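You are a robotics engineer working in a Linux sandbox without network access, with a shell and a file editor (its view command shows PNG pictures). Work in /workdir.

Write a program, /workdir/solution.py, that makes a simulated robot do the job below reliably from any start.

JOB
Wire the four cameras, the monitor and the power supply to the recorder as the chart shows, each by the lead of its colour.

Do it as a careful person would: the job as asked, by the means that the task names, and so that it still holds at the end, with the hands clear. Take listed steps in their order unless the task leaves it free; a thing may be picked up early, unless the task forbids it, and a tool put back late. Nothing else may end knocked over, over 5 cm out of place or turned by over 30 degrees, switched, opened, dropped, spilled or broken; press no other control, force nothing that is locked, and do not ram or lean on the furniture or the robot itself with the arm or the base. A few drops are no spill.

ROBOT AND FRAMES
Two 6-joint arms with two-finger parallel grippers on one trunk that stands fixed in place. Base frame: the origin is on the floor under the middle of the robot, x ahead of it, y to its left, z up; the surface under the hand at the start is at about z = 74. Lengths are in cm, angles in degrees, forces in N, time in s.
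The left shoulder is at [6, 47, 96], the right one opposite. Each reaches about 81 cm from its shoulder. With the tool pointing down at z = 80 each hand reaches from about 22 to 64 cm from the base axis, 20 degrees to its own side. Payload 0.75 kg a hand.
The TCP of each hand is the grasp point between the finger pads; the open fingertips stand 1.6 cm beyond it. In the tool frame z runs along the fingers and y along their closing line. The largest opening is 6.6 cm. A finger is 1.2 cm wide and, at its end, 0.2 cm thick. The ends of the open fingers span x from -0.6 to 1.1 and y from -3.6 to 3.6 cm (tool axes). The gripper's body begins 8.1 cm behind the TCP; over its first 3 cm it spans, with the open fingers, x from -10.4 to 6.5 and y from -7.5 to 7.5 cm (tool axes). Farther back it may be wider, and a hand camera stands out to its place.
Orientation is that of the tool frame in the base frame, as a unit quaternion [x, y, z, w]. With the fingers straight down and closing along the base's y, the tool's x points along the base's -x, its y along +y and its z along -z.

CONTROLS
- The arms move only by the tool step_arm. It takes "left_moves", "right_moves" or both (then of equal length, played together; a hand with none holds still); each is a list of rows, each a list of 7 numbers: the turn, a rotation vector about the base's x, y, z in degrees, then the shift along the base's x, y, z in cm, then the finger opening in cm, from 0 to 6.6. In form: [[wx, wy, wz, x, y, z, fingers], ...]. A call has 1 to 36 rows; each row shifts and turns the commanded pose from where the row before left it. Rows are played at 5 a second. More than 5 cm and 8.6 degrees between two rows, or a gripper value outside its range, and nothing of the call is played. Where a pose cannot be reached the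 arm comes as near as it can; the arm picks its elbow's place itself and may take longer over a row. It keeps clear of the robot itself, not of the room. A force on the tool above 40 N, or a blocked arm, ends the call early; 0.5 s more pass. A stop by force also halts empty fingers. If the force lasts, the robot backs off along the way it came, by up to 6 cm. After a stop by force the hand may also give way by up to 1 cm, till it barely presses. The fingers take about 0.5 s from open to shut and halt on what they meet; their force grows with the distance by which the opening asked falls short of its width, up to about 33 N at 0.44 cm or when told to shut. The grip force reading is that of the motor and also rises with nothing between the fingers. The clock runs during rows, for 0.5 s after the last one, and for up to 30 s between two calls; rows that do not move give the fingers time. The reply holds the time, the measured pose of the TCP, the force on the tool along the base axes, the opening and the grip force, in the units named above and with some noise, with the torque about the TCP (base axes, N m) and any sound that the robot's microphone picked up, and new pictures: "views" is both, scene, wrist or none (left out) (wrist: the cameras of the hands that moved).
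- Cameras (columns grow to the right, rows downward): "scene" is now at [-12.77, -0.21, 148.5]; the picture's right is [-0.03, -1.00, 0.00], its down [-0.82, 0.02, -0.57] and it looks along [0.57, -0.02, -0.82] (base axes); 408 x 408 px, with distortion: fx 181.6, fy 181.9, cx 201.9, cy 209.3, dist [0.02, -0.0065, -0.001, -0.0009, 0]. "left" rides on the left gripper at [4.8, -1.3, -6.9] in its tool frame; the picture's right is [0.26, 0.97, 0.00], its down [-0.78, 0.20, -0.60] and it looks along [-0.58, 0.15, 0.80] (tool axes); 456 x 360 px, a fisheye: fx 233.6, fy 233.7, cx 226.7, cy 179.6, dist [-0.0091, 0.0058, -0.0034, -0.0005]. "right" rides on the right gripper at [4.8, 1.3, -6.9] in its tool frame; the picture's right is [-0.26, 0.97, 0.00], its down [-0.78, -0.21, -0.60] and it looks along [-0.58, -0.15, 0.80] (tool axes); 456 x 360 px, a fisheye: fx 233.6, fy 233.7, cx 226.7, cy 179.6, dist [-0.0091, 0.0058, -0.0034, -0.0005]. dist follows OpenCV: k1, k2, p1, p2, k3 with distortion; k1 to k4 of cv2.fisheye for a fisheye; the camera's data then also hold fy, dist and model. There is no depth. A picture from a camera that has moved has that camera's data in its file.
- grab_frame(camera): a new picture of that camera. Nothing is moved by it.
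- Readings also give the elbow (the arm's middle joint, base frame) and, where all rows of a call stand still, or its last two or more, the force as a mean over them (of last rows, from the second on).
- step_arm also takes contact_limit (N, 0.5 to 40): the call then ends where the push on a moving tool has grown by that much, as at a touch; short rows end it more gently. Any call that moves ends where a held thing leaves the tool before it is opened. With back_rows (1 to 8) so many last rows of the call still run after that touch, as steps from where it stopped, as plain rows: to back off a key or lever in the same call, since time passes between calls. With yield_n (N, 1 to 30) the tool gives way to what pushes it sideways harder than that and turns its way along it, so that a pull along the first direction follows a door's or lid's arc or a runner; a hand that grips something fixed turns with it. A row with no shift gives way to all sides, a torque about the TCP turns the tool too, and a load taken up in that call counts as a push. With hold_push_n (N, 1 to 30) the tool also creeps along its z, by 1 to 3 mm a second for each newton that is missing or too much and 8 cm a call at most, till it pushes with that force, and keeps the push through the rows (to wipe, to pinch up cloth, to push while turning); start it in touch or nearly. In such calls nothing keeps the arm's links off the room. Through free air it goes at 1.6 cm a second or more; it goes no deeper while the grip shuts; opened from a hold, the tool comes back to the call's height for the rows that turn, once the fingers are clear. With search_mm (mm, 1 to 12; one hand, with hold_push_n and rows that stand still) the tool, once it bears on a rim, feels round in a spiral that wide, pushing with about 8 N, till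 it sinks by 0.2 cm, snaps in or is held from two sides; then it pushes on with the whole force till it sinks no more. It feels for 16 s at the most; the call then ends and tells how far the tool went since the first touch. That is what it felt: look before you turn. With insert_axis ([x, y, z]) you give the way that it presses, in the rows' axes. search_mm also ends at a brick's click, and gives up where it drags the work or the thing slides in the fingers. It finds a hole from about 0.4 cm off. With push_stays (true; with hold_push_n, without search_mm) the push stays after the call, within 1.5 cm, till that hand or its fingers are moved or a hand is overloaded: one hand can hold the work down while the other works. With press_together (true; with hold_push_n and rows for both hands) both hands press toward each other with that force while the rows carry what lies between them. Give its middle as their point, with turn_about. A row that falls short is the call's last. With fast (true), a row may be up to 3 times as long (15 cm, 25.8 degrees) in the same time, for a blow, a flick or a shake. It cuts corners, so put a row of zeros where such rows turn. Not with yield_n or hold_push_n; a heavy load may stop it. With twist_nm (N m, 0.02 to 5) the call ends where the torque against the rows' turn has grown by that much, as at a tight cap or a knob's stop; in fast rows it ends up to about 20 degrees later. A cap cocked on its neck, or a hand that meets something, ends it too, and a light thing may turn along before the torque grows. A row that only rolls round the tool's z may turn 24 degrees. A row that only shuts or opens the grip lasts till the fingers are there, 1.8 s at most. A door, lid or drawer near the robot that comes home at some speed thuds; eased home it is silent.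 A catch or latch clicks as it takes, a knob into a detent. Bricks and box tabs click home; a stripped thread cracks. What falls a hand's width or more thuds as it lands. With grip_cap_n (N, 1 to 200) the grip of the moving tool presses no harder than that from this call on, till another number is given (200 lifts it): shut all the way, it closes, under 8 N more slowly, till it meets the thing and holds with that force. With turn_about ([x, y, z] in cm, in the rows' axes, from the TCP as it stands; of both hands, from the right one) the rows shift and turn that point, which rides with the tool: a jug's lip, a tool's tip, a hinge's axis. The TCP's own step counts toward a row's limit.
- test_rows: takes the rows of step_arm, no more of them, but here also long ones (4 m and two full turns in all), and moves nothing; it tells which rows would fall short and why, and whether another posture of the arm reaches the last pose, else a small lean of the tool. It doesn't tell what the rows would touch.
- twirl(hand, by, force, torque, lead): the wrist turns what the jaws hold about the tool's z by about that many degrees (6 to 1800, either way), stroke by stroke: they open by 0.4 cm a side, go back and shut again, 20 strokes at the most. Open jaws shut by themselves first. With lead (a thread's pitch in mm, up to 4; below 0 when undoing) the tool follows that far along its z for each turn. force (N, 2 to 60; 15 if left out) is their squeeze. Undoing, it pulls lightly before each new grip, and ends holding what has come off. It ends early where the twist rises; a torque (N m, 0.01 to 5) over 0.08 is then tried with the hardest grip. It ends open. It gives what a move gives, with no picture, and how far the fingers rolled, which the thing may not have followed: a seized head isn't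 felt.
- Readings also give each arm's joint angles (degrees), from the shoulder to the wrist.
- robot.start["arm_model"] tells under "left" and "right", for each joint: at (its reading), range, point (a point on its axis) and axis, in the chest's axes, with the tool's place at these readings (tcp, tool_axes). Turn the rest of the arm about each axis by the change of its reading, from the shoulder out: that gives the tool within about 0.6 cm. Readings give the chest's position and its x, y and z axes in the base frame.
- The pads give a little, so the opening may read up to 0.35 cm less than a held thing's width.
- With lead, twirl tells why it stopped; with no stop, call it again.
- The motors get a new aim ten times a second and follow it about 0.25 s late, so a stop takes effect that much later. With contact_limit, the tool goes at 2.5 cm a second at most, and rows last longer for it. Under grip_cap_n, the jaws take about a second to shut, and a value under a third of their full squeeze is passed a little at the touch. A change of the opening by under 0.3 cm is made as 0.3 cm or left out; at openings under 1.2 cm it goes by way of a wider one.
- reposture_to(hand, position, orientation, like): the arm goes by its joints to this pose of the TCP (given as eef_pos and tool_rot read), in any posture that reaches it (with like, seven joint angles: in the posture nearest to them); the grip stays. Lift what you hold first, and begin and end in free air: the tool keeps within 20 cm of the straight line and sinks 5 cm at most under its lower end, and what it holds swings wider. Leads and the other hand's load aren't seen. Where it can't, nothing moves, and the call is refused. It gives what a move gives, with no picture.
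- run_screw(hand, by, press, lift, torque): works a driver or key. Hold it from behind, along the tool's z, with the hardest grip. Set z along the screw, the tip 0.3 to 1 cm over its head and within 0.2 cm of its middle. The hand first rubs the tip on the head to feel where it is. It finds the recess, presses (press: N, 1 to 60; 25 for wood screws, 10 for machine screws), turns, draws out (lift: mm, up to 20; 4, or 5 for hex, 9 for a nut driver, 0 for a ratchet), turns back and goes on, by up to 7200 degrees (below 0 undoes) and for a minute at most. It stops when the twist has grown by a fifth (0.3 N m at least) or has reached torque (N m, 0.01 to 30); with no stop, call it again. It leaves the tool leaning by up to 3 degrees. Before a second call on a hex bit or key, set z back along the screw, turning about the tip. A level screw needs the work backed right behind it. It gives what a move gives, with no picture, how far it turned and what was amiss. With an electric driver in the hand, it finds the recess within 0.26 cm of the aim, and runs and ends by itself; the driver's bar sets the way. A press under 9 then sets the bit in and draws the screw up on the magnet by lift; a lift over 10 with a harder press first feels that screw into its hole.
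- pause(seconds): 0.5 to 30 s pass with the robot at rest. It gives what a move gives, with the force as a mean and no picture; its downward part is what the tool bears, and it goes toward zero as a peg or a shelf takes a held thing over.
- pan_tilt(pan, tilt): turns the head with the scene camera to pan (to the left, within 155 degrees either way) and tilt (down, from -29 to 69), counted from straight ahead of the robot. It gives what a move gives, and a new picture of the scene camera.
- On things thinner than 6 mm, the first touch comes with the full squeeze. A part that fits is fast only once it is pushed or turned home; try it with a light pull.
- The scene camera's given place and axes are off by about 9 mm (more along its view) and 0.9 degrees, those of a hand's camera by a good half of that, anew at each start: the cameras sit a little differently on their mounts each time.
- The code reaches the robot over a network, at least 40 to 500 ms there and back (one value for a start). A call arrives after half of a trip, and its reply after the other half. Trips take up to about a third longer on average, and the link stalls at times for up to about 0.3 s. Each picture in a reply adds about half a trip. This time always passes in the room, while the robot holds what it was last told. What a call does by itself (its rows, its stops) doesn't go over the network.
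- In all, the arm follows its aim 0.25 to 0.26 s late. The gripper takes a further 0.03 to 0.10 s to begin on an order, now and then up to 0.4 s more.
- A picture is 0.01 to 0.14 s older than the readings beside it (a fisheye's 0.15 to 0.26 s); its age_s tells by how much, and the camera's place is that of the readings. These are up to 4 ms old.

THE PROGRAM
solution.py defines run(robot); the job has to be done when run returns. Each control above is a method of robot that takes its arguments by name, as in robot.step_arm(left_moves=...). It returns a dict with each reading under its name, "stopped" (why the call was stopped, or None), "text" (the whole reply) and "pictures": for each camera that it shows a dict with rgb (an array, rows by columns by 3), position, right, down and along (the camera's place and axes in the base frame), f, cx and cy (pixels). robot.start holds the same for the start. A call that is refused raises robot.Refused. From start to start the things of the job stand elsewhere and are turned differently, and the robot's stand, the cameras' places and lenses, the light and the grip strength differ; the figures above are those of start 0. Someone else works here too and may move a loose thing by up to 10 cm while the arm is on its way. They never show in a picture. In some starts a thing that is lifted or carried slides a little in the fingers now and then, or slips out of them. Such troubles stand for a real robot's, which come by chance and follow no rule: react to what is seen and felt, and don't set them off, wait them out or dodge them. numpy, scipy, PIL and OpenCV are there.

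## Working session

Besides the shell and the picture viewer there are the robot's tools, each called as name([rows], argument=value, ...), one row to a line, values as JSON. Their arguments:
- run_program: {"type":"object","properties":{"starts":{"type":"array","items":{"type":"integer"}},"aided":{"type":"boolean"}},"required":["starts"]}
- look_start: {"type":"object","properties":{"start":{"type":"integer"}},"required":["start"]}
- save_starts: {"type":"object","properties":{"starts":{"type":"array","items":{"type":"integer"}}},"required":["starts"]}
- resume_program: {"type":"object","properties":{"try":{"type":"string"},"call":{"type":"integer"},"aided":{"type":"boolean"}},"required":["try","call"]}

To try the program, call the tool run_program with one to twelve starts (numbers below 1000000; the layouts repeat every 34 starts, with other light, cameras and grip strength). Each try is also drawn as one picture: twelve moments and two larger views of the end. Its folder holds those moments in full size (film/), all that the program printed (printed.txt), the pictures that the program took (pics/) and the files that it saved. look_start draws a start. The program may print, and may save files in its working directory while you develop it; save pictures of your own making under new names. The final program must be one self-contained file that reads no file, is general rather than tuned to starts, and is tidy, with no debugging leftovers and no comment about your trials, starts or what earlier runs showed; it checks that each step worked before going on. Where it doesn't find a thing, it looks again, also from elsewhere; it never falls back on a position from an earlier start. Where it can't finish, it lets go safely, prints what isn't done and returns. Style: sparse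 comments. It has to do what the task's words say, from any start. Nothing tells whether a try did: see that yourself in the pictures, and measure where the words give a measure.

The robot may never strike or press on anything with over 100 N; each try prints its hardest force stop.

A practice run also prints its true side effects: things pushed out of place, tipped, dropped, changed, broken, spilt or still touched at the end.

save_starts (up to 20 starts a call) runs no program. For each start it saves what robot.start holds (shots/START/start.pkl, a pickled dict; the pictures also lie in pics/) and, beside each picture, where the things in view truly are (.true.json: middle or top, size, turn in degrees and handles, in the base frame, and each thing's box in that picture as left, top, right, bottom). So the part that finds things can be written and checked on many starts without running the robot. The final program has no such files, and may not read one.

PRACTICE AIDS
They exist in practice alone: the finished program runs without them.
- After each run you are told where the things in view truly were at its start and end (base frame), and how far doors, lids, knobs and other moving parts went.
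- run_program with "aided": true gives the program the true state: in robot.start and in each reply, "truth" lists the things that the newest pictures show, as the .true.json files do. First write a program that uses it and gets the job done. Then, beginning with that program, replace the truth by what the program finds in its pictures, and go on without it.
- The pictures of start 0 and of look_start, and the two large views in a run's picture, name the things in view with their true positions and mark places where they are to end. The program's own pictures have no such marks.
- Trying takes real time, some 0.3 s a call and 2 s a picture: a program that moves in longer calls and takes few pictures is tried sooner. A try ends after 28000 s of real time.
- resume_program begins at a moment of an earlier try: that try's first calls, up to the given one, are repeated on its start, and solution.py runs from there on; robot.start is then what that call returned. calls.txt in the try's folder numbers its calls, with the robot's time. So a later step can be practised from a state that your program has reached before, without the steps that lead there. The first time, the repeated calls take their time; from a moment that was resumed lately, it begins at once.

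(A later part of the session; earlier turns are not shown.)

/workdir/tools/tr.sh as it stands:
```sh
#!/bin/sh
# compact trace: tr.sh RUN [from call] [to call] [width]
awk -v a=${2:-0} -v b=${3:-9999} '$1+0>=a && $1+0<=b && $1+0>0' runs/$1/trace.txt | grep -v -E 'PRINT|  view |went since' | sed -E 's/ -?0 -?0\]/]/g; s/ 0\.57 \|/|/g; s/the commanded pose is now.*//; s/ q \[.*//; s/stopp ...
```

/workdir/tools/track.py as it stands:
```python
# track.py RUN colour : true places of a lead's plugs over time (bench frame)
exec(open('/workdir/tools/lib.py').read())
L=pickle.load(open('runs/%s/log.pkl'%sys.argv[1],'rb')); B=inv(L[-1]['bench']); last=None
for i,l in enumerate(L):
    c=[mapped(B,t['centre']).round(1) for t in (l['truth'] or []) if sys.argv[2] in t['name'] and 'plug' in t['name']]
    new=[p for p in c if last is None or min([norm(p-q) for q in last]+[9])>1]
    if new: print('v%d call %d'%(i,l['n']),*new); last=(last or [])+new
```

```bash
cd /workdir; tools/tr.sh 040_start31 0 2000 185 | grep -v -E 'survey|fit v|heard| \. | take \(| pick \(|swing' | head -150
```

```text
 20 39 relocation (VIDEO 0 False) -> (<left p5 l0 f180 s0.0 o1.5> [-22.25 3.60 0.30 | -120] [-11.50 -8.00| -74] [-12.05 4.96 1.50 | -94 -5 -180])
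 32 60 shift (white None VIDEO) -> None
 34 65 secure ((white blue black yellow red green)) -> None
 34 65 == advance white monitor 0
 36 69 find (white monitor) -> [-17.38 29.27 0.52 | 101 -4 -17]
 36 69 direct (monitor 9) -> <left p12 l0 f0 s-0.3 o3.2>
 45 88 fit_for (monitor ) -> True tip [-0.49 0.01 -0.41] rel [-0. 9. 1.]
 50 99 enter (monitor) -> True -0.07 -0.02 0.46 | 0.12 0.02 0.38 | 0.18 0.03 0.37
 56 109 push_home () -> True 0.41 0.04 -0.09 | 0.60 0.05 -0.08 | 0.60 0.02 -0.10! | 0.90 0.08 -0.11 <0 4 -0> | 1.07 -0.02 -0.11 <-3 1 -0>! | 1.05 0.01 -0.09
 58 112 plug_in (held 1.87 monitor False) -> None
 58 112 == advance white VIDEO 0
 60 116 find (white VIDEO) -> [-20.69 -3.10 0.86 | -96 3 5]
 60 116 direct (VIDEO 9) -> <left p20 l0 f0 s0.2 o3.2>
 68 133 fit_for (VIDEO ) -> True tip [ 0.46 0.01 -0.27] rel [ 2. 17. -1.]
 73 144 enter (VIDEO) -> True -0.13 -0.16 0.58 | -0.04 0.06 0.29 | 0.18 0.02 0.27
 77 151 push_home () -> True 0.33 -0.01 0.00 | 0.58 0.01 0.00 | 0.74 -0.06 0.02! | 0.73 -0.05 0.03
 79 154 plug_in (held 1.90 VIDEO False) -> None
 84 163 secure ((blue black yellow red green)) -> None
 84 163 == advance blue CAM D 0
 86 167 find (blue CAM D) -> [-1.32 -30.19 0.55 | -94 -1 1]
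 86 167 direct (CAM D 9) -> None
 86 167 relocation (CAM D 0 True) -> (<right p5 l26 f180 s0.0 o1.5> [-1.25 -21.00 0.30 | -90] [-10.00 -26.00| -94] [-10.61 -16.54 1.57 | -88 -4 -154])
100 198 shift (CAM D) -> None
100 198 == advance blue CAM D 0
102 203 find (blue CAM D) -> [-8.93 -26.66 0.65 | -89 0 -1]
102 203 direct (CAM D 9) -> <right p20 l0 f0 s0.0 o2.6>
111 228 fit_for (CAM D ) -> True tip [ 0.11 0.01 -0.35] rel [ 0. 21. -0.]
115 237 enter (CAM D) -> True -0.11 0.19 0.56 | 0.28 -0.01 0.23
121 246 push_home () -> True 0.70 0.03 -0.02 | 0.77 0.10 -0.01 | 0.75 0.02 0.02! | 0.84 0.14 -0.01 <0 3 -0> | 1.19 -0.02 0.06! | 1.22 -0.00 0.04
123 250 plug_in (held 1.27 CAM D False) -> None
123 250 == advance blue CH 3 0
128 268 find (blue CH 3) -> [-7.48 9.57 1.33 | 59 -1 -23]
128 268 direct (CH 3 9) -> <left p20 l-19 f0 s-0.3 o2.1>
138 294 !! plug_in (held 1.32 CH 3 False) the blue plug slipped out
140 297 == advance blue CH 3 1
142 300 find (blue CH 3) -> [-3.65 5.32 0.76 | 37 1 -5]
142 300 direct (CH 3 9) -> <left p28 l0 f0 s0.0 o2.6>
151 322 fit_for (CH 3 ) -> True tip [-0.18 -0.01 -0.21] rel [-0. 26. -1.]
156 334 enter (CH 3) -> True -0.11 -0.15 0.64 | -0.07 0.13 0.37 | 0.27 0.11 0.33
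160 340 push_home () -> True 0.62 0.11 0.15 | 0.97 0.14 0.16 | 1.17 0.15 0.17 | 1.19 0.05 0.15
162 343 plug_in (held 1.32 CH 3 False) -> None
167 353 secure ((black yellow red green)) -> None
167 353 == advance black supply 0
169 356 find (black supply) -> [-11.67 -18.50 0.72 | -118 2 -1]
169 356 direct (supply 9) -> None
169 356 relocation (supply 0 True) -> (<right p20 l0 f180 s-2.6 o2.0> [-11.67 -18.50 0.72 | -118 2 -1] [-14.50 -26.00| -100] [-14.07 -23.58 1.71 | -100 -20 -180])
180 379 shift (supply) -> None
180 379 == advance black supply 0
182 383 find (black supply) -> [-13.81 -26.10 0.64 | -98 -1 0]
182 383 direct (supply 9) -> <right p20 l0 f0 s0.0 o2.4>
187 397 == advance black supply 1
189 402 find (black supply) -> [-13.82 -26.14 0.68 | -99 -3 -4]
189 402 direct (supply 9) -> <right p12 l0 f0 s-0.3 o2.4>
193 414 == advance black supply 2
195 418 find (black supply) -> [-13.78 -26.14| -98 -4 -1]
195 418 relocation (supply 0 True) -> (<right p5 l0 f180 s0.0 o2.0> [-13.25 -22.05 0.30 | -100] [-11.50 -28.00| -98] [-10.92 -23.65 1.50 | -100 -5 180])
206 439 shift (supply) -> None
206 439 == advance black supply 0
208 443 find (black supply) -> [-10.98 -27.46 0.69 | -94 -4 -3]
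208 443 direct (supply 9) -> <right p28 l0 f0 s0.0 o2.4>
218 466 fit_for (supply ) -> True tip [ 0.21 -0.06 -0.47] rel [-0. 30. -0.]
223 477 enter (supply) -> True -0.31 -0.16 0.30 | -0.16 0.00 0.25 | -0.08 0.06 0.24
231 489 push_home () -> True -0.06 0.11 -0.00 | 0.01 0.15 0.02 | 0.10 0.17 -0.01 | 0.22 0.18 -0.02 <-1 3 0> | 0.26 0.17 -0.00 <-2 0 -1> | 0.34 0.23 -0.13 <2 0 0> | 0.55 0.18 -0.09 <1 -3
233 493 plug_in (held 1.08 supply False) -> None
233 493 == advance black 48 V 0
236 500 find (black 48 V) -> [-9.59 1.60 0.51 | 64 -4 1]
236 500 direct (48 V 9) -> <left p35 l0 f0 s0.0 o2.4>
245 517 fit_for (48 V ) -> True tip [-0.11 0.02 -0.28] rel [-1. 34. 1.]
249 526 enter (48 V) -> True -0.18 -0.22 0.60 | 0.10 0.08 0.20
253 532 push_home () -> True 0.28 0.08 0.02 | 0.44 0.10 0.01 | 0.71 0.15 0.04 | 0.73 0.01 0.03
255 535 plug_in (held 1.08 48 V False) -> None
260 546 secure ((yellow red green)) -> None
260 546 == advance yellow CAM C 0
263 554 find (yellow CAM C) -> [-24.14 -1.96 0.51 | -156 -6 -0]
263 554 direct (CAM C 9) -> None
263 554 relocation (CAM C 0 True) -> (<left p5 l0 f0 s0.0 o2.0> [-19.70 -0.00 0.30 | -160] [-11.50 -22.00| -75] [-12.86 -17.60 1.55 | 101 -5 174])
275 580 shift (CAM C) -> None
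275 580 == advance yellow CAM C 0
278 589 find (yellow CAM C) -> [-12.19 -21.83 0.60 | -82 2 -1]
278 589 direct (CAM C 9) -> <right p28 l0 f0 s0.0 o2.6>
287 606 fit_for (CAM C ) -> True tip [ 0.25 -0.01 -0.65] rel [ 0. 30. 1.]
291 614 enter (CAM C) -> True -0.14 -0.03 0.27 | 0.19 -0.03 0.24
296 622 push_home () -> True 0.35 -0.02 0.07 | 0.53 0.07 0.03 | 0.82 0.05 0.07 | 0.92 0.02 0.20 <-0 3 -0>! | 0.99 0.01 0.17
298 625 plug_in (held 1.27 CAM C False) -> None
298 625 == advance yellow CH 4 0
301 632 find (yellow CH 4) -> [-8.67 19.33 0.38 | 74 -1 -4]
301 632 direct (CH 4 9) -> <left p28 l0 f0 s0.0 o2.6>
309 655 !! plug_in (held 1.27 CH 4 False) the yellow plug slipped out
311 658 == advance yellow CH 4 1
315 669 find (yellow CH 4) -> [-11.55 13.57 0.48 | 63 -1 -7]
315 669 direct (CH 4 9) -> <left p35 l0 f0 s0.0 o2.6>
325 699 fit_for (CH 4 ) -> True tip [-0.17 0.03 -0.36] rel [ 0. 24. 1.]
329 708 enter (CH 4) -> True -0.79 -0.68 0.53 | -0.51 0.10 -0.15
336 719 push_home () -> True -0.47 0.08 0.08 | -0.45 0.08 0.06 | -0.41 0.08 -0.01 | 0.36 0.16 0.06 <0 3 -0> | 0.41 -0.01 -0.03 <-2 0 -1>! | 1.22 0.11 0.39! | 1.19 0.11 0.36
338 723 plug_in (held 1.32 CH 4 False) -> None
343 733 secure ((red green)) -> None
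343 733 == advance red CAM A 0
368 791 find (red CAM A) -> None
368 791 relocation (CAM A 0 False) -> (<left p5 l0 f180 s0.0 o1.5> [-15.95 -7.35 0.30 | -140] [-11.50 0.00| -157] [-23.46 -6.35 1.55 | -117 -5 174])
376 804 !! shift (red None CAM A) the grip on the red lead is 0.10 cm wide
379 809 == advance red CAM A 1
402 876 find (red CAM A) -> [-1.19 3.01 0.58 | 39 -10 -68]
402 876 direct (CAM A 9) -> None
402 876 relocation (CAM A 0 True) -> (<left p20 l0 f0 s0.0 o2.0> [-6.50 -0.00 0.30 | 30] [-11.50 4.00| 39] [-17.06 0.87 1.74 | -150 -30 180])
407 894 == advance red CAM A 2
415 913 find (red CAM A) -> [-22.78 -28.23 3.65 | 102 6 -82]
415 913 relocation (CAM A 0 True) -> (<right p5 l0 f0 s-2.6 o1.5> [-22.78 -28.23 3.65 | 102 6 -82] [-16.00 -10.00| 75] [-16.60 -12.26 1.57 | -105 -5 180])
418 927 == advance red CAM A 3
433 973 find (red CAM A) -> [-22.76 -28.54 3.44 | 102 6 94]
433 973 relocation (CAM A 0 True) -> (<right p20 l0 f0 s-2.6 o2.0> [-22.76 -28.54 3.44 | 102 6 94] [-16.00 -10.00| 75] [-16.71 -12.65 1.71 | -105 -20 -180])
436 985 == advance red CAM A 0
461 1064 find (red CAM A) -> None
461 1064 relocation (CAM A 0 False) -> (<left p5 l0 f0 s0.0 o2.0> [-17.00 -9.60 0.30 | 40] [-10.00 -4.00| 27] [-13.96 -6.34 1.50 | -143 -5 180])
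468 1076 !! shift (red None CAM A) the grip on the red lead is 0.17 cm wide
471 1081 == advance red CAM A 1
481 1105 find (red CAM A) -> [-1.27 0.00 0.82 | 38 -2 67]
481 1105 direct (CAM A 9) -> None
481 1105 relocation (CAM A 0 True) -> (<left p5 l0 f0 s0.0 o1.5> [-8.75 -2.85 0.30 | 20] [-10.00 -2.00| 38] [-17.23 -4.76 1.50 | -160 -5 -180])
495 1130 shift (CAM A) -> None
495 1130 == advance red CAM A 0
499 1135 find (red CAM A) -> [-22.63 -32.84 2.82 | 100 3 -71]
499 1135 direct (CAM A 9) -> None
499 1135 relocation (CAM A 0 True) -> (<right p5 l0 f180 s-2.6 o2.0> [-22.63 -32.84 2.82 | 100 3 -71] [-16.00 -10.00| 75] [-16.75 -12.76 1.57 | 75 -5 180])
502 1149 == advance red CAM A 1
527 1225 find (red CAM A) -> None
527 1225 relocation (CAM A 0 False) -> (<left p5 l0 f0 s0.0 o2.0> [-19.85 -5.70 0.30 | 30] [-11.50 -10.00| 33] [-15.94 -12.34 1.50 | -157 -5 -180])
538 1249 shift (red None CAM A) -> None
538 1249 == advance red CH 2 0
560 1302 find (red CH 2) -> [-10.24 -1.49 2.80 | 0 -12 3]
560 1302 direct (CH 2 9) -> None
560 1302 relocation (CH 2 0 True) -> (<right p20 l0 f0 s0.0 o2.0> [-14.90 -10.65 0.30 | 60] [-16.00 0.00| 0] [-20.10 -9.29 1.64 | -119 -20 -180])
573 1328 shift (CH 2) -> None
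573 1328 == advance red CH 2 0
576 1336 find (red CH 2) -> [-13.48 -3.84 0.60 | 4 -11 15]
576 1336 direct (CH 2 9) -> <left p20 l0 f0 s0.2 o2.1>
586 1354 fit_for (CH 2 ) -> True tip [0.34 0.02 0.15] rel [-1. 21. 2.]
590 1362 enter (CH 2) -> True -0.17 -0.11 0.58 | 0.05 0.07 0.25
593 1367 push_home () -> True 0.68 0.05 0.07 | 1.07 0.04 0.08 | 1.06 0.02 0.07
595 1370 plug_in (held 1.30 CH 2 False) -> None
600 1380 secure ((green)) -> None
600 1380 == advance green CAM B 0
603 1387 find (green CAM B) -> [-22.78 14.95 0.58 | 90 -4 9]
603 1387 direct (CAM B 9) -> <left p12 l0 f0 s-0.3 o2.6>
613 1406 fit_for (CAM B ) -> True tip [-0.43 0. -0.49] rel [-0. 13. 0.]
617 1414 enter (CAM B) -> True -0.16 -0.06 0.45 | 0.18 0.06 0.24
622 1422 push_home () -> True 0.69 0.04 0.01 | 0.71 0.07 0.01 | 0.84 0.09 0.04 | 1.47 0.11 0.15 <-0 3 -0> | 1.41 0.01 0.10
624 1425 plug_in (held 1.30 CAM B False) -> None
624 1425 == advance green CH 1 0
627 1432 find (green CH 1) -> [-25.66 -15.44 0.29 | -104 -2 7]
627 1432 direct (CH 1 9) -> <left p20 l-12 f0 s0.0 o2.6>
```

```bash
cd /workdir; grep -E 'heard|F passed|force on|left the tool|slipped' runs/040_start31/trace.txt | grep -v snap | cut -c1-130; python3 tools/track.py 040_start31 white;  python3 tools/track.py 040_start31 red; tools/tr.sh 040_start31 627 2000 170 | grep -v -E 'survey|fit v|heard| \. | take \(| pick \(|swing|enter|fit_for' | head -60
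```

```text
 53  104    .  stopped in row 4 (left hand): the force on the tool passed its limit at 40 N (the readings are from after the 
118  242    .  stopped in row 3 (right hand): the force on the tool passed its limit at 40 N (the readings are from after the
138  294 !! plug_in (held 1.32 CH 3 False) the blue plug slipped out
138  294 PRINT the blue plug slipped out
307  650    .  stopped in row 3 (left hand): the force on the tool passed its limit at 44 N (the readings are from after the 
309  655    .  stopped in row 15 (left hand): the held thing left the tool; the commanded pose is now the measured one
309  655 !! plug_in (held 1.27 CH 4 False) the yellow plug slipped out
309  655 PRINT the yellow plug slipped out
326  702    . heard: pop, pop 
334  716    .  stopped in row 4 (left hand): the force on the tool passed its limit at 40 N (the readings are from after the 
492 1125    . heard: pop 
774 1765    .  stopped in row 1 (left hand): the force on the tool passed its limit at 43 N (the readings are from after the 
v0 call 4 [-17.   27.7   0.6] [-29.8 -13.3  -1.6]
v10 call 34 [-16.6  28.8   0.6] [-22.9 -10.8   0.7]
v14 call 45 [-8.4 32.1  5. ] [-21.1  -4.4   1.1]
v15 call 47 [-3.1 32.2  4.6] [-20.6  -3.2   1.2]
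v16 call 60 [-0.7 31.8  3.6]
v19 call 68 [-9.1  8.9  5.3]
v20 call 70 [-3.8  8.8  4.4]
v21 call 81 [-1.1  8.7  3.5]
v80 call 327 [-0.4 21.8  1.8] [-1.6  0.9  1.8]
v81 call 340 [-5.3 22.   0.5]
v83 call 346 [-3.   1.6  3.9]
v139 call 487 [-3.9  1.7  4.5]
v140 call 497 [-10.5   1.3   0.7]
v156 call 540 [-6.6 20.5  0.5] [-10.3  -1.    0.7]
v168 call 576 [-12.7  -1.5   0.6]
v171 call 586 [-11.7  -0.4   0.5]
v172 call 588 [-6.2 21.5  0.5]
v210 call 707 [-12.8   1.1   2.3]
v211 call 713 [-5.7 23.8  0.5] [-14.8   3.7   0.6]
v217 call 736 [-8.2 21.6  0.5] [-14.4   0.1   0.6]
v227 call 781 [-13.4  -0.1   0.6]
v0 call 4 [-10.2  17.7   0.5] [-20.  -25.5   0.6]
v79 call 325 [-1.9  5.7  3.9] [-20.6 -29.1   0.6]
v80 call 327 [-1.7 -3.4  5.8]
v81 call 340 [-1.   0.4  2. ] [-22.8 -31.2   0.8]
v140 call 497 [-10.1  -1.6   0.7] [-22.9 -35.6   0.6]
v156 call 540 [-9.5 -4.1  1. ] [-24.1 -43.2  -2. ]
v168 call 576 [-13.3  -4.1   0.9]
v171 call 586 [-9.6  1.5  4.5] [-22.6 -36.9   0.6]
v172 call 588 [-4.1  1.4  4.4]
v173 call 597 [-1.   1.2  3.6] [-23.2 -33.6   0.6]
v211 call 713 [-22.8 -13.8   0.7]
v214 call 727 [-21.6 -10.1   0.7]
v217 call 736 [-22.3 -12.2   0.7]
v227 call 781 [-18.   -7.5   0.8]
v248 call 842 [-18.3 -11.3   0.7]
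627 1432 find (green CH 1) -> [-25.66 -15.44 0.29 | -104 -2 7]
627 1432 direct (CH 1 9) -> <left p20 l-12 f0 s0.0 o2.6>
646 1472 push_home () -> True 0.78 0.12 0.03 | 1.08 0.12 0.06 | 1.10 0.05 0.06
648 1476 plug_in (held 1.30 CH 1 False) -> None
654 1484 inspect (white monitor) -> None
656 1488 inspect (green CAM B) -> [-1.35 16.48 3.60 | -0]
662 1496 inspect (white VIDEO) -> None
662 1496 inspect (green CH 1) -> [-1.46 5.50 3.56 | 1 1 -1]
662 1496 inspect (red CH 2) -> [-1.34 1.92 3.56 | -2 1 -1]
668 1505 inspect (blue CH 3) -> None
668 1505 inspect (yellow CH 4) -> [-1.41 -5.32 3.61 | -0 1 -1]
670 1508 inspect (black 48 V) -> [-1.51 -9.40 3.59 | -0 2 0]
673 1518 inspect (yellow CAM C) -> [-1.49 -16.58 3.66 | 2 1 1]
675 1521 inspect (blue CAM D) -> [-1.43 -24.15 3.63 | 3 1 1]
677 1524 inspect (black supply) -> [-1.53 -32.47 3.61 | -0 2 1]
682 1534 secure ((blue red white)) -> None
682 1534 == advance blue CH 3 0
688 1544 inspect (blue CH 3) -> None
698 1584 find (blue CH 3) -> [-9.83 -3.29 0.60 | 13 -3 -6]
698 1584 direct (CH 3 9) -> <left p20 l0 f0 s0.0 o2.6>
707 1613 !! plug_in (held 1.30 CH 3 False) the blue plug sits badly in the fingers
711 1621 lay (held 1.30 CH 3) -> None
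711 1621 == advance blue CH 3 1
713 1624 find (blue CH 3) -> [-8.92 8.25 1.53 | 49 -14 46]
713 1624 direct (CH 3 9) -> None
713 1624 relocation (CH 3 45.95 True) -> (<left p5 l0 f0 s-2.6 o1.5> [-8.92 8.25 1.53 | 49 -14 46] [-10.00 14.00| 36] [-12.51 13.47 2.75 | -140 -4 -137])
725 1652 shift (CH 3) -> None
725 1652 == advance blue CH 3 0
727 1657 find (blue CH 3) -> [-9.28 7.76 0.53 | 37 -5 23]
727 1657 direct (CH 3 9) -> <left p28 l26 f0 s0.0 o2.6>
745 1694 push_home () -> True 0.71 0.14 0.06 | 1.00 0.10 0.02 | 1.28 0.14 0.06 | 1.30 0.02 0.04
747 1697 plug_in (held 1.30 CH 3 False) -> None
752 1707 secure ((red white)) -> None
752 1707 == advance red CAM A 0
755 1715 find (red CAM A) -> [-22.12 -12.00| -119 2 8]
755 1715 direct (CAM A 9) -> <left p12 l0 f0 s-0.3 o2.1>
765 1740 == advance red CAM A 1
767 1746 find (red CAM A) -> [-21.88 -11.96 0.23 | -115 -5 -79]
767 1746 relocation (CAM A 90 True) -> (<left p5 l-26 f0 s0.0 o2.0> [-16.25 1.95 0.30 | -110] [-14.50 -8.00| -115] [-10.12 6.08 4.60 | 66 -3 128])
779 1777 shift (CAM A) -> None
779 1777 == advance red CAM A 0
797 1841 find (red CAM A) -> [-17.98 -6.06 0.66 | -103 -2 4]
797 1841 direct (CAM A 9) -> None
797 1841 relocation (CAM A 0 True) -> (<left p5 l0 f0 s-2.6 o1.5> [-17.98 -6.06 0.66 | -103 -2 4] [-16.00 -12.00| -100] [-15.59 -9.70 1.57 | 80 -5 180])
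805 1866 !! shift (red [-17.98 -6.06 0.66 | -103 -2 4] CAM A) the grip on the red lead is 0.00 cm wide
807 1869 == advance red CAM A 1
829 1945 find (red CAM A) -> None
829 1945 relocation (CAM A 0 False) -> (<left p5 l0 f180 s0.0 o2.0> [-14.60 8.10 0.30 | -120] [-10.00 -6.00| -65] [-14.06 4.79 1.50 | -85 -5 180])
840 1964 shift (red None CAM A) -> None
842 1969 inspect (green CAM B) -> [-1.33 16.53 3.58 | 1 1 1]
842 1969 inspect (green CH 1) -> [-1.62 5.33 3.65 | 2 1 -2]
844 1972 inspect (red CH 2) -> [-1.54 1.91 3.64 | -1 1 -1]
846 1974 inspect (blue CH 3) -> [-1.45 -1.74 3.62 | -1 1 -1]
848 1978 inspect (yellow CH 4) -> [-1.48 -5.35 3.63 | -0 1 -1]
850 1980 inspect (black 48 V) -> [-1.48 -9.40 3.58 | 0 1 0]
853 1990 inspect (yellow CAM C) -> [-1.48 -16.53 3.65 | 2 1 1]
855 1993 inspect (blue CAM D) -> [-1.42 -24.11 3.62 | 1 1 1]
857 1996 inspect (black supply) -> [-1.54 -32.48 3.59 | -1 2 1]
857 1996 inspect (black supply) -> [-1.54 -32.48 3.59 | -0 2 1]
857 1996 inspect (blue CAM D) -> [-1.42 -23.95 3.62 | 0 1 -1]
```

View /workdir/runs/040_start31/film.png

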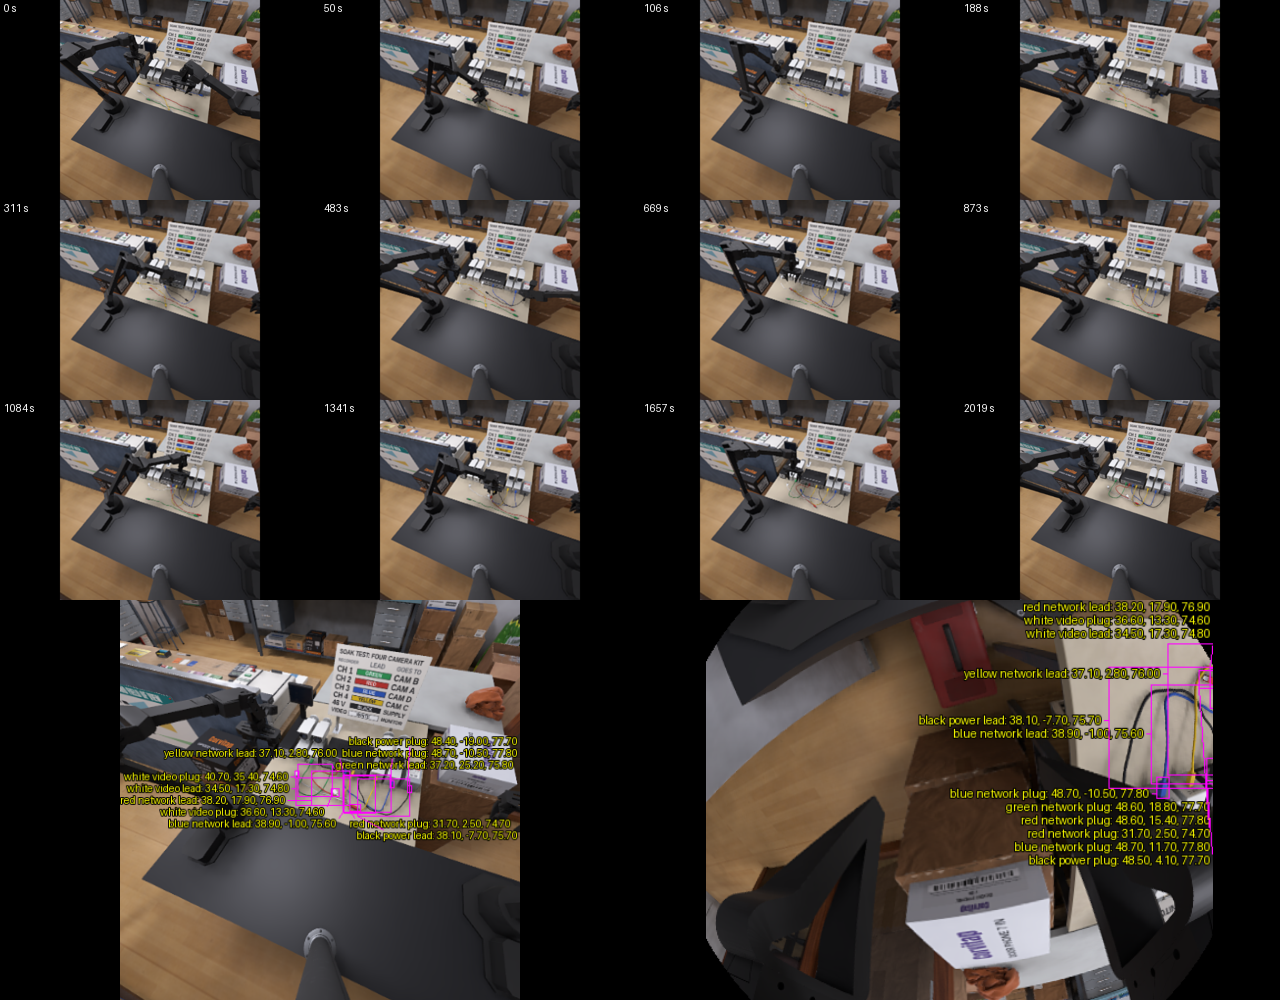

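```bash
cd /workdir && for s in 9 15 16 17 18 19 22 23 25 26 28; do echo "--- $s"; grep -E 'PRINT|heard: (pop|thud|crack)|push_home \(\) -> False|enter .* False|inspect .* None|False\) ->' runs/040_start$s/trace.txt | grep -v 'plug_in\|twelve' | sed -E 's/ +/ /g' | cut -c1-100; done
```

```text
--- 9
105 207 push_home () -> False 0.37 0.05 -0.13 | 0.47 0.03 -0.24 | 0.50 0.07 -0.32! | 0.61 0.05 -0.34
113 221 PRINT the black plug sits badly in the fingers
129 250 PRINT the black plug sits badly in the fingers
170 320 push_home () -> False 0.42 0.04 -0.13 | 0.46 0.05 -0.15 | 0.48 0.06 -0.19! | 0.58 0.05 -0.24
179 335 PRINT the black plug sits badly in the fingers
209 392 push_home () -> False 0.08 -0.04 -0.15 | 0.12 -0.04 -0.21 | 0.11 -0.02 -0.24! | 0.24 -0.04 -
216 404 PRINT the black plug sits badly in the fingers
383 740 enter (VIDEO) -> False -0.13 0.46 0.19 | -0.10 0.27 0.36 | -0.09 0.03 0.25 | -0.05 -0.07 0.2
397 771 enter (VIDEO) -> False -2.65 0.74 -2.26 <0 -1 2> | -0.00 -0.11 0.60 | -0.02 0.51 0.01 | -0.0
405 783 PRINT the white plug sits badly in the fingers
585 1125 push_home () -> False 0.62 -0.34 0.68 | 0.61 -0.30 0.68 | 0.63 -0.34 0.61! | 0.60 -0.31 0.8
593 1139 PRINT the green plug sits badly in the fingers
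--- 15
 78 141 PRINT the blue plug sits badly in the fingers
262 466 PRINT the black plug is not where it seemed to be
274 496 PRINT the black plug is not where it seemed to be
--- 16
 27 51 PRINT there is no room for the hand
246 450 PRINT the red plug sits badly in the fingers
276 503 PRINT the red plug is not where it seemed to be
332 614 push_home () -> False 0.42 -0.06 0.01 | 0.46 -0.13 -0.08 | 0.48 -0.12 -0.13 | 0.57 -0.11 -0.
--- 17
232 424 PRINT the red plug is not where it seemed to be
--- 18
254 546 PRINT the red plug sits badly in the fingers
265 574 PRINT the red plug is not where it seemed to be
291 632 PRINT the red plug is not where it seemed to be
323 698 . heard: pop stopped in row 4 (left hand): the force on the tool passed its limit at 50 N (t
328 707 PRINT the red plug does not go into CH 2
348 758 PRINT the red plug is not where it seemed to be
531 1137 inspect (black supply) -> None
543 1161 inspect (black supply) -> None
--- 19
 99 179 push_home () -> False 0.46 0.09 -0.06 | 0.55 0.09 -0.04 | 0.58 0.10 -0.05 | 0.70 0.10 -0.08 
218 400 PRINT the red plug sits badly in the fingers
256 476 PRINT the red plug sits badly in the fingers
405 755 PRINT the grip on the green plug is 1.50 cm wide
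416 784 PRINT there is no room for the hand
--- 22
--- 23
160 319 push_home () -> False 0.18 0.12 -0.01 | 0.24 0.13 -0.07 | 0.28 0.13 -0.10 | 0.49 0.14 -0.21 
168 333 PRINT the black plug sits badly in the fingers
264 510 PRINT the left hand was held up
276 539 PRINT there is no room for the hand
370 728 push_home () -> False 0.03 -0.06 0.03 | 0.04 -0.07 0.01 | 0.06 -0.09 -0.04 | 0.16 -0.18 -0.2
383 756 enter (VIDEO) -> False -0.75 0.07 -0.88 | -0.24 -0.12 0.32 | -0.27 0.24 0.20 | -0.24 0.11 0.
394 775 push_home () -> False 0.09 0.01 -0.31 | 0.17 -0.02 -0.52 | 0.27 -0.04 -0.73 | 0.24 -0.05 -0.
401 787 PRINT the white plug sits badly in the fingers
--- 25
 45 86 push_home () -> False 0.41 0.03 -0.12 | 0.54 0.01 -0.10 | 0.53 0.05 -0.12! | 0.71 -0.05 -0.17
236 455 PRINT the red plug sits badly in the fingers
262 525 relocation (red [-15.65 -2.25 0.80 | -50 -0 0] CH 2 0 False) -> (<right p5 l0 f0 s0.0 o2.0> 
340 672 PRINT the white plug sits badly in the fingers
--- 26
252 569 push_home () -> False 0.33 0.08 0.58 | 0.33 0.04 0.56 | 0.29 0.06 0.57! | 0.33 0.04 0.84 <0 
269 600 push_home () -> False 0.54 0.30 0.55 | 0.54 0.27 0.53 | 0.50 0.28 0.55! | 0.53 0.22 0.85 <0 
286 632 push_home () -> False 0.58 0.13 0.58 | 0.59 0.10 0.56 | 0.55 0.09 0.57! | 0.57 0.08 0.83 <-0
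290 640 PRINT the red plug missed CH 2
--- 28
153 297 PRINT there is no room for the hand
295 574 PRINT the grip on the white plug is 0.00 cm wide
314 618 PRINT the white plug slipped out
363 703 relocation (green [-27.05 30.75 0.80 | 110 -0 0] CAM B 0 False) -> (<left p5 l19 f180 s0.0 o
371 717 PRINT the grip on the green lead is 1.09 cm wide
375 724 relocation (green [-27.05 28.20 0.80 | 130 -0 0] CAM B 0 False) -> (<left p5 l12 f0 s0.0 o2.
```

```bash
cd /workdir && tools/tr.sh 040_start9 85 250 330 | grep -v -E 'survey|heard| \. | take \(| pick \(|swing' | head -70
```

```text
 89 179 fit v23 black [-9.07 -32.38 5.48 | -1 -2 1] 0.91 (m 0.84 f 0.99 s 0.01 sh 0.47 sur 0) shows 6.9 true [ -9.3 -32.4 5.4] 0 1
 89 179 fit_for (supply ) -> True tip [-0.26 -0.01 -0.55] rel [ 1. 14. -1.]
 91 182 fit v24 black [-4.73 -32.81 4.22 | -0 -1 -0] 0.64 (m 0.74 f 1.00 s 0.46 sh 0.47 sur 0) shows 6.8 true [ -5. -32.8 4.1] 1 2
 94 190 enter (supply) -> True -0.12 0.11 0.41 | 0.00 0.04 0.26 | 0.10 0.01 0.18
105 207 push_home () -> False 0.37 0.05 -0.13 | 0.47 0.03 -0.24 | 0.50 0.07 -0.32! | 0.61 0.05 -0.34 <0 4 0> | 0.55 0.02 -0.37! | 0.67 0.11 -0.43 <3 0 1> | 0.64 0.08 -0.46 <2 -1 1>! | 1.33 0.07 -0.19 <1 5 -0> | 1.29 0.04 -0.29 <-0 3 -0>! | 1.33 0.11 -0.31 <2 2 1>! | 1.23 0.11 -0.29
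109 213 fit v25 black [-9.47 -32.42 6.89 | -0 19 1] 0.74 (m 0.60 f 0.95 s 0.07 sh 0.61 sur 1) shows 8.7 true [ -9.5 -32.5 6.8] 0 16
109 213 fit_for (supply ) -> False tip [ 0.65 -0.06 -1.02] rel [ 0. 1. -1.]
109 213 !! plug_in (held 1.08 supply False) the black plug sits badly in the fingers
113 221 lay (held 1.08 supply) -> None
113 221 == advance black supply 1
115 223 fit v26 black [-5.99 -34.29 0.73 | -29 1 -4] 0.94 (m 0.89 f 0.99 s 0.00 sur 1) true [ -6.2 -34.3 0.6] -28 0
115 223 find (black supply) -> [-5.99 -34.29 0.73 | -29 1 -4]
115 223 direct (supply 9) -> <right p35 l0 f0 s0.0 o2.4>
118 229 fit v27 black [-6.04 -34.35 0.74 | -28 -2 -4] 0.94 (m 0.98 f 0.91 s 0.00 sur 0) true [ -6.2 -34.3 0.6] -28 0
120 232 fit v28 black [-6.15 -34.22 0.80 | -29 -2 -4] 0.90 (m 0.92 f 0.88 s 0.00 sur 0) true [ -6.2 -34.3 0.6] -28 0
125 241 fit v29 black [-9.18 -32.58 5.59 | 0 -11 -0] 0.67 (m 0.64 f 0.97 s 0.27 sh 0.40 sur 0) shows 6.5 true [ -9.2 -32.6 5.5] -1 -13
125 241 fit_for (supply ) -> False tip [-0.12 -0.01 -0.29] rel [-0. 33. 0.]
125 241 !! plug_in (held 1.08 supply False) the black plug sits badly in the fingers
129 250 lay (held 1.08 supply) -> None
129 250 == advance black supply 2
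131 254 fit v30 black [-5.96 -34.41 0.54 | -28 -1 2] 0.99 (m 0.98 f 1.00 s 0.00 sur 1) true [ -6.2 -34.4 0.5] -28 0
131 254 find (black supply) -> [-5.96 -34.41 0.54 | -28 -1 2]
131 254 relocation (supply 0 True) -> (<right p5 l0 f0 s-2.6 o2.0> [-5.96 -34.41 0.54 | -28 -1 2] [-10.00 -26.00| -28] [-12.07 -24.92 1.57 | 152 -5 -180])
134 259 fit v31 black [-5.99 -34.37 0.63 | -28 -0 2] 0.97 (m 0.95 f 0.98 s 0.00 sur 0) true [ -6.2 -34.4 0.5] -28 0
136 261 fit v32 black [-6.07 -34.32 0.74 | -29 -2 -0] 0.91 (m 0.85 f 0.96 s 0.00 sur 0) true [ -6.2 -34.4 0.5] -28 0
142 273 shift (supply) -> None
142 273 == advance black supply 0
144 276 fit v33 black [-6.53 -35.35| -37 -0 3] 0.99 (m 0.98 f 1.00 s 0.00 sur 0) true [ -6.7 -35.3 0.5] -37 0
144 276 fit v33 black [-12.16 1.57 0.59 | 66 -2 4] 0.92 (m 0.89 f 0.96 s 0.00 sur 1) true [-12.7 1.7 0.6] 65 0
144 276 find (black supply) -> [-6.53 -35.35| -37 -0 3]
144 276 direct (supply 9) -> <right p12 l0 f0 s-0.3 o2.4>
147 281 fit v34 black [-6.52 -35.29 0.65 | -37 -1 2] 0.96 (m 0.93 f 0.99 s 0.00 sur 0) true [ -6.7 -35.3 0.5] -37 0
149 284 fit v35 black [-6.56 -35.28 0.69 | -38 -1 -1] 0.91 (m 0.86 f 0.97 s 0.00 sur 0) true [ -6.7 -35.3 0.5] -37 0
154 292 fit v36 black [-9.07 -32.12 5.29 | -1 -2 2] 0.96 (m 0.94 f 0.99 s 0.00 sh 0.42 sur 1) shows 6.9 true [ -9.1 -32.1 5.1] -2 0
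154 292 fit_for (supply ) -> True tip [-0.23 0. -0.6 ] rel [ 0. 15. -1.]
156 295 fit v37 black [-4.86 -32.56 4.15 | 0 -1 -0] 0.68 (m 0.69 f 1.00 s 0.31 sh 0.41 sur 0) shows 6.9 true [ -5. -32.5 4. ] 0 2
159 303 enter (supply) -> True 0.16 0.11 -0.80 | -1.07 -0.01 -1.53 | -0.11 0.12 0.41 | 0.02 0.00 0.25 | 0.12 0.05 0.18
170 320 push_home () -> False 0.42 0.04 -0.13 | 0.46 0.05 -0.15 | 0.48 0.06 -0.19! | 0.58 0.05 -0.24 <0 3 0> | 0.55 -0.00 -0.29! | 0.67 0.12 -0.33 <3 0 0> | 0.64 0.06 -0.34 <2 -1 0>! | 1.34 0.08 -0.10 <1 5 0> | 1.29 0.04 -0.15 <-0 3 -0>! | 1.31 0.13 -0.15 <3 2 1>! | 1.26 0.10 -0.17
175 328 fit v38 black [-9.24 -32.23 6.57 | 1 12 1] 0.78 (m 0.67 f 0.96 s 0.06 sh 0.60 sur 2) shows 8.3 true [ -9.3 -32.3 6.5] 0 11
175 328 fit_for (supply ) -> False tip [ 0.66 -0.06 -0.79] rel [-1. 8. -2.]
175 328 !! plug_in (held 1.08 supply False) the black plug sits badly in the fingers
179 335 lay (held 1.08 supply) -> None
179 335 == advance black supply 1
181 337 fit v39 black [-6.85 -30.65 0.71 | -9 1 -25] 0.99 (m 1.00 f 0.99 s 0.00 sur 0) true [ -7. -30.7 0.5] -8 0
181 337 find (black supply) -> [-6.85 -30.65 0.71 | -9 1 -25]
181 337 direct (supply 9) -> <right p12 l-26 f0 s-0.3 o2.4>
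184 344 fit v40 black [-7.04 -30.26 1.41 | -8 0 16] 0.78 (m 0.73 f 0.85 s 0.00 sh 0.82 sur 3) true [ -7. -30.7 0.5] -8 0
186 351 fit v41 black [-7.18 -30.71 1.15 | -7 -6 2] 0.90 (m 0.98 f 0.93 s 0.08 sur 4) true [ -7. -30.7 0.5] -8 0
191 359 fit v42 black [-8.90 -32.19 5.84 | -1 -1 1] 0.73 (m 0.53 f 0.93 s 0.00 sh 0.42 sur 1) shows 6.0 true [ -8.6 -32.3 5.2] 0 6
191 359 fit_for (supply ) -> True tip [-0.2 0.02 -0.87] rel [ 1. 13. -0.]
193 362 fit v43 black [-4.61 -32.54 4.29 | -0] 0.34 (m 0.56 f 0.97 s 0.84 sh 0.41 sur 1) shows 5.5 true [ -4.4 -32.5 3.7] 1 7
198 376 enter (supply) -> True 1.16 0.08 -0.18 | -0.03 -0.02 -0.77 | -1.22 -0.23 -1.43 | -0.25 -0.03 0.40 | -0.19 -0.03 0.35 | -0.11 -0.05 0.25 | -0.07 -0.03 0.19 | -0.05 -0.03 0.10
209 392 push_home () -> False 0.08 -0.04 -0.15 | 0.12 -0.04 -0.21 | 0.11 -0.02 -0.24! | 0.24 -0.04 -0.31 <0 4 0> | 0.17 -0.04 -0.34! | 0.32 -0.00 -0.36 <3 1 1> | 0.30 -0.02 -0.38 <2 -1 0>! | 0.98 -0.01 -0.23 <1 5 0> | 0.95 0.00 -0.25 <0 4 0>! | 0.93 0.02 -0.28 <3 2 0>! | 0.87 -0.00 -0.29
212 396 fit v44 black [-8.90 -32.60 6.40 | -1 22 1] 0.78 (m 0.67 f 0.97 s 0.06 sh 0.57 sur 1) shows 8.3 true [ -8.9 -32.7 6.2] 1 24
212 396 fit_for (supply ) -> False tip [ 0.19 -0.03 -0.86] rel [ 2. -4. -0.]
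212 396 !! plug_in (held 1.08 supply False) the black plug sits badly in the fingers
216 404 lay (held 1.08 supply) -> None
216 404 == advance black supply 2
218 406 fit v45 black [-6.99 -30.53 0.64 | -6 3 1] 0.97 (m 0.95 f 0.99 s 0.00 sur 1) true [ -7.2 -30.6 0.5] -5 0
218 406 find (black supply) -> [-6.99 -30.53 0.64 | -6 3 1]
218 406 relocation (supply 0 True) -> (<right p5 l0 f0 s-2.6 o2.0> [-6.99 -30.53 0.64 | -6 3 1] [-10.00 -26.00| -6] [-12.32 -25.77 1.57 | 174 -5 180])
221 411 fit v46 black [-6.96 -30.55 0.69 | -5 -2 1] 0.96 (m 0.98 f 0.95 s 0.00 sur 1) true [ -7.2 -30.6 0.5] -5 0
223 413 fit v47 black [-6.92 -30.60 0.62 | -5 -2 -2] 0.96 (m 1.00 f 0.92 s 0.00 sur 0) true [ -7.2 -30.6 0.5] -5 0
229 425 shift (supply) -> None
229 425 == advance black supply 0
231 427 fit v48 black [-8.06 -35.24| -29 -1 1] 0.97 (m 0.95 f 1.00 s 0.00 sh 0.95 sur 0) true [ -8.2 -35.3 0.5] -29 0
231 427 fit v48 black [-13.27 0.15 0.51 | 66 -2 -5] 0.87 (m 0.87 f 0.87 s 0.00 sur 1) true [-13.7 0.1 0.5] 65 0
231 427 find (black supply) -> [-8.06 -35.24| -29 -1 1]
231 427 direct (supply 9) -> <right p35 l0 f0 s0.0 o2.4>
234 434 fit v49 black [-8.16 -35.21 0.71 | -29 -2 0] 0.96 (m 1.00 f 0.93 s 0.01 sur 0) true [ -8.2 -35.3 0.5] -29 0
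```

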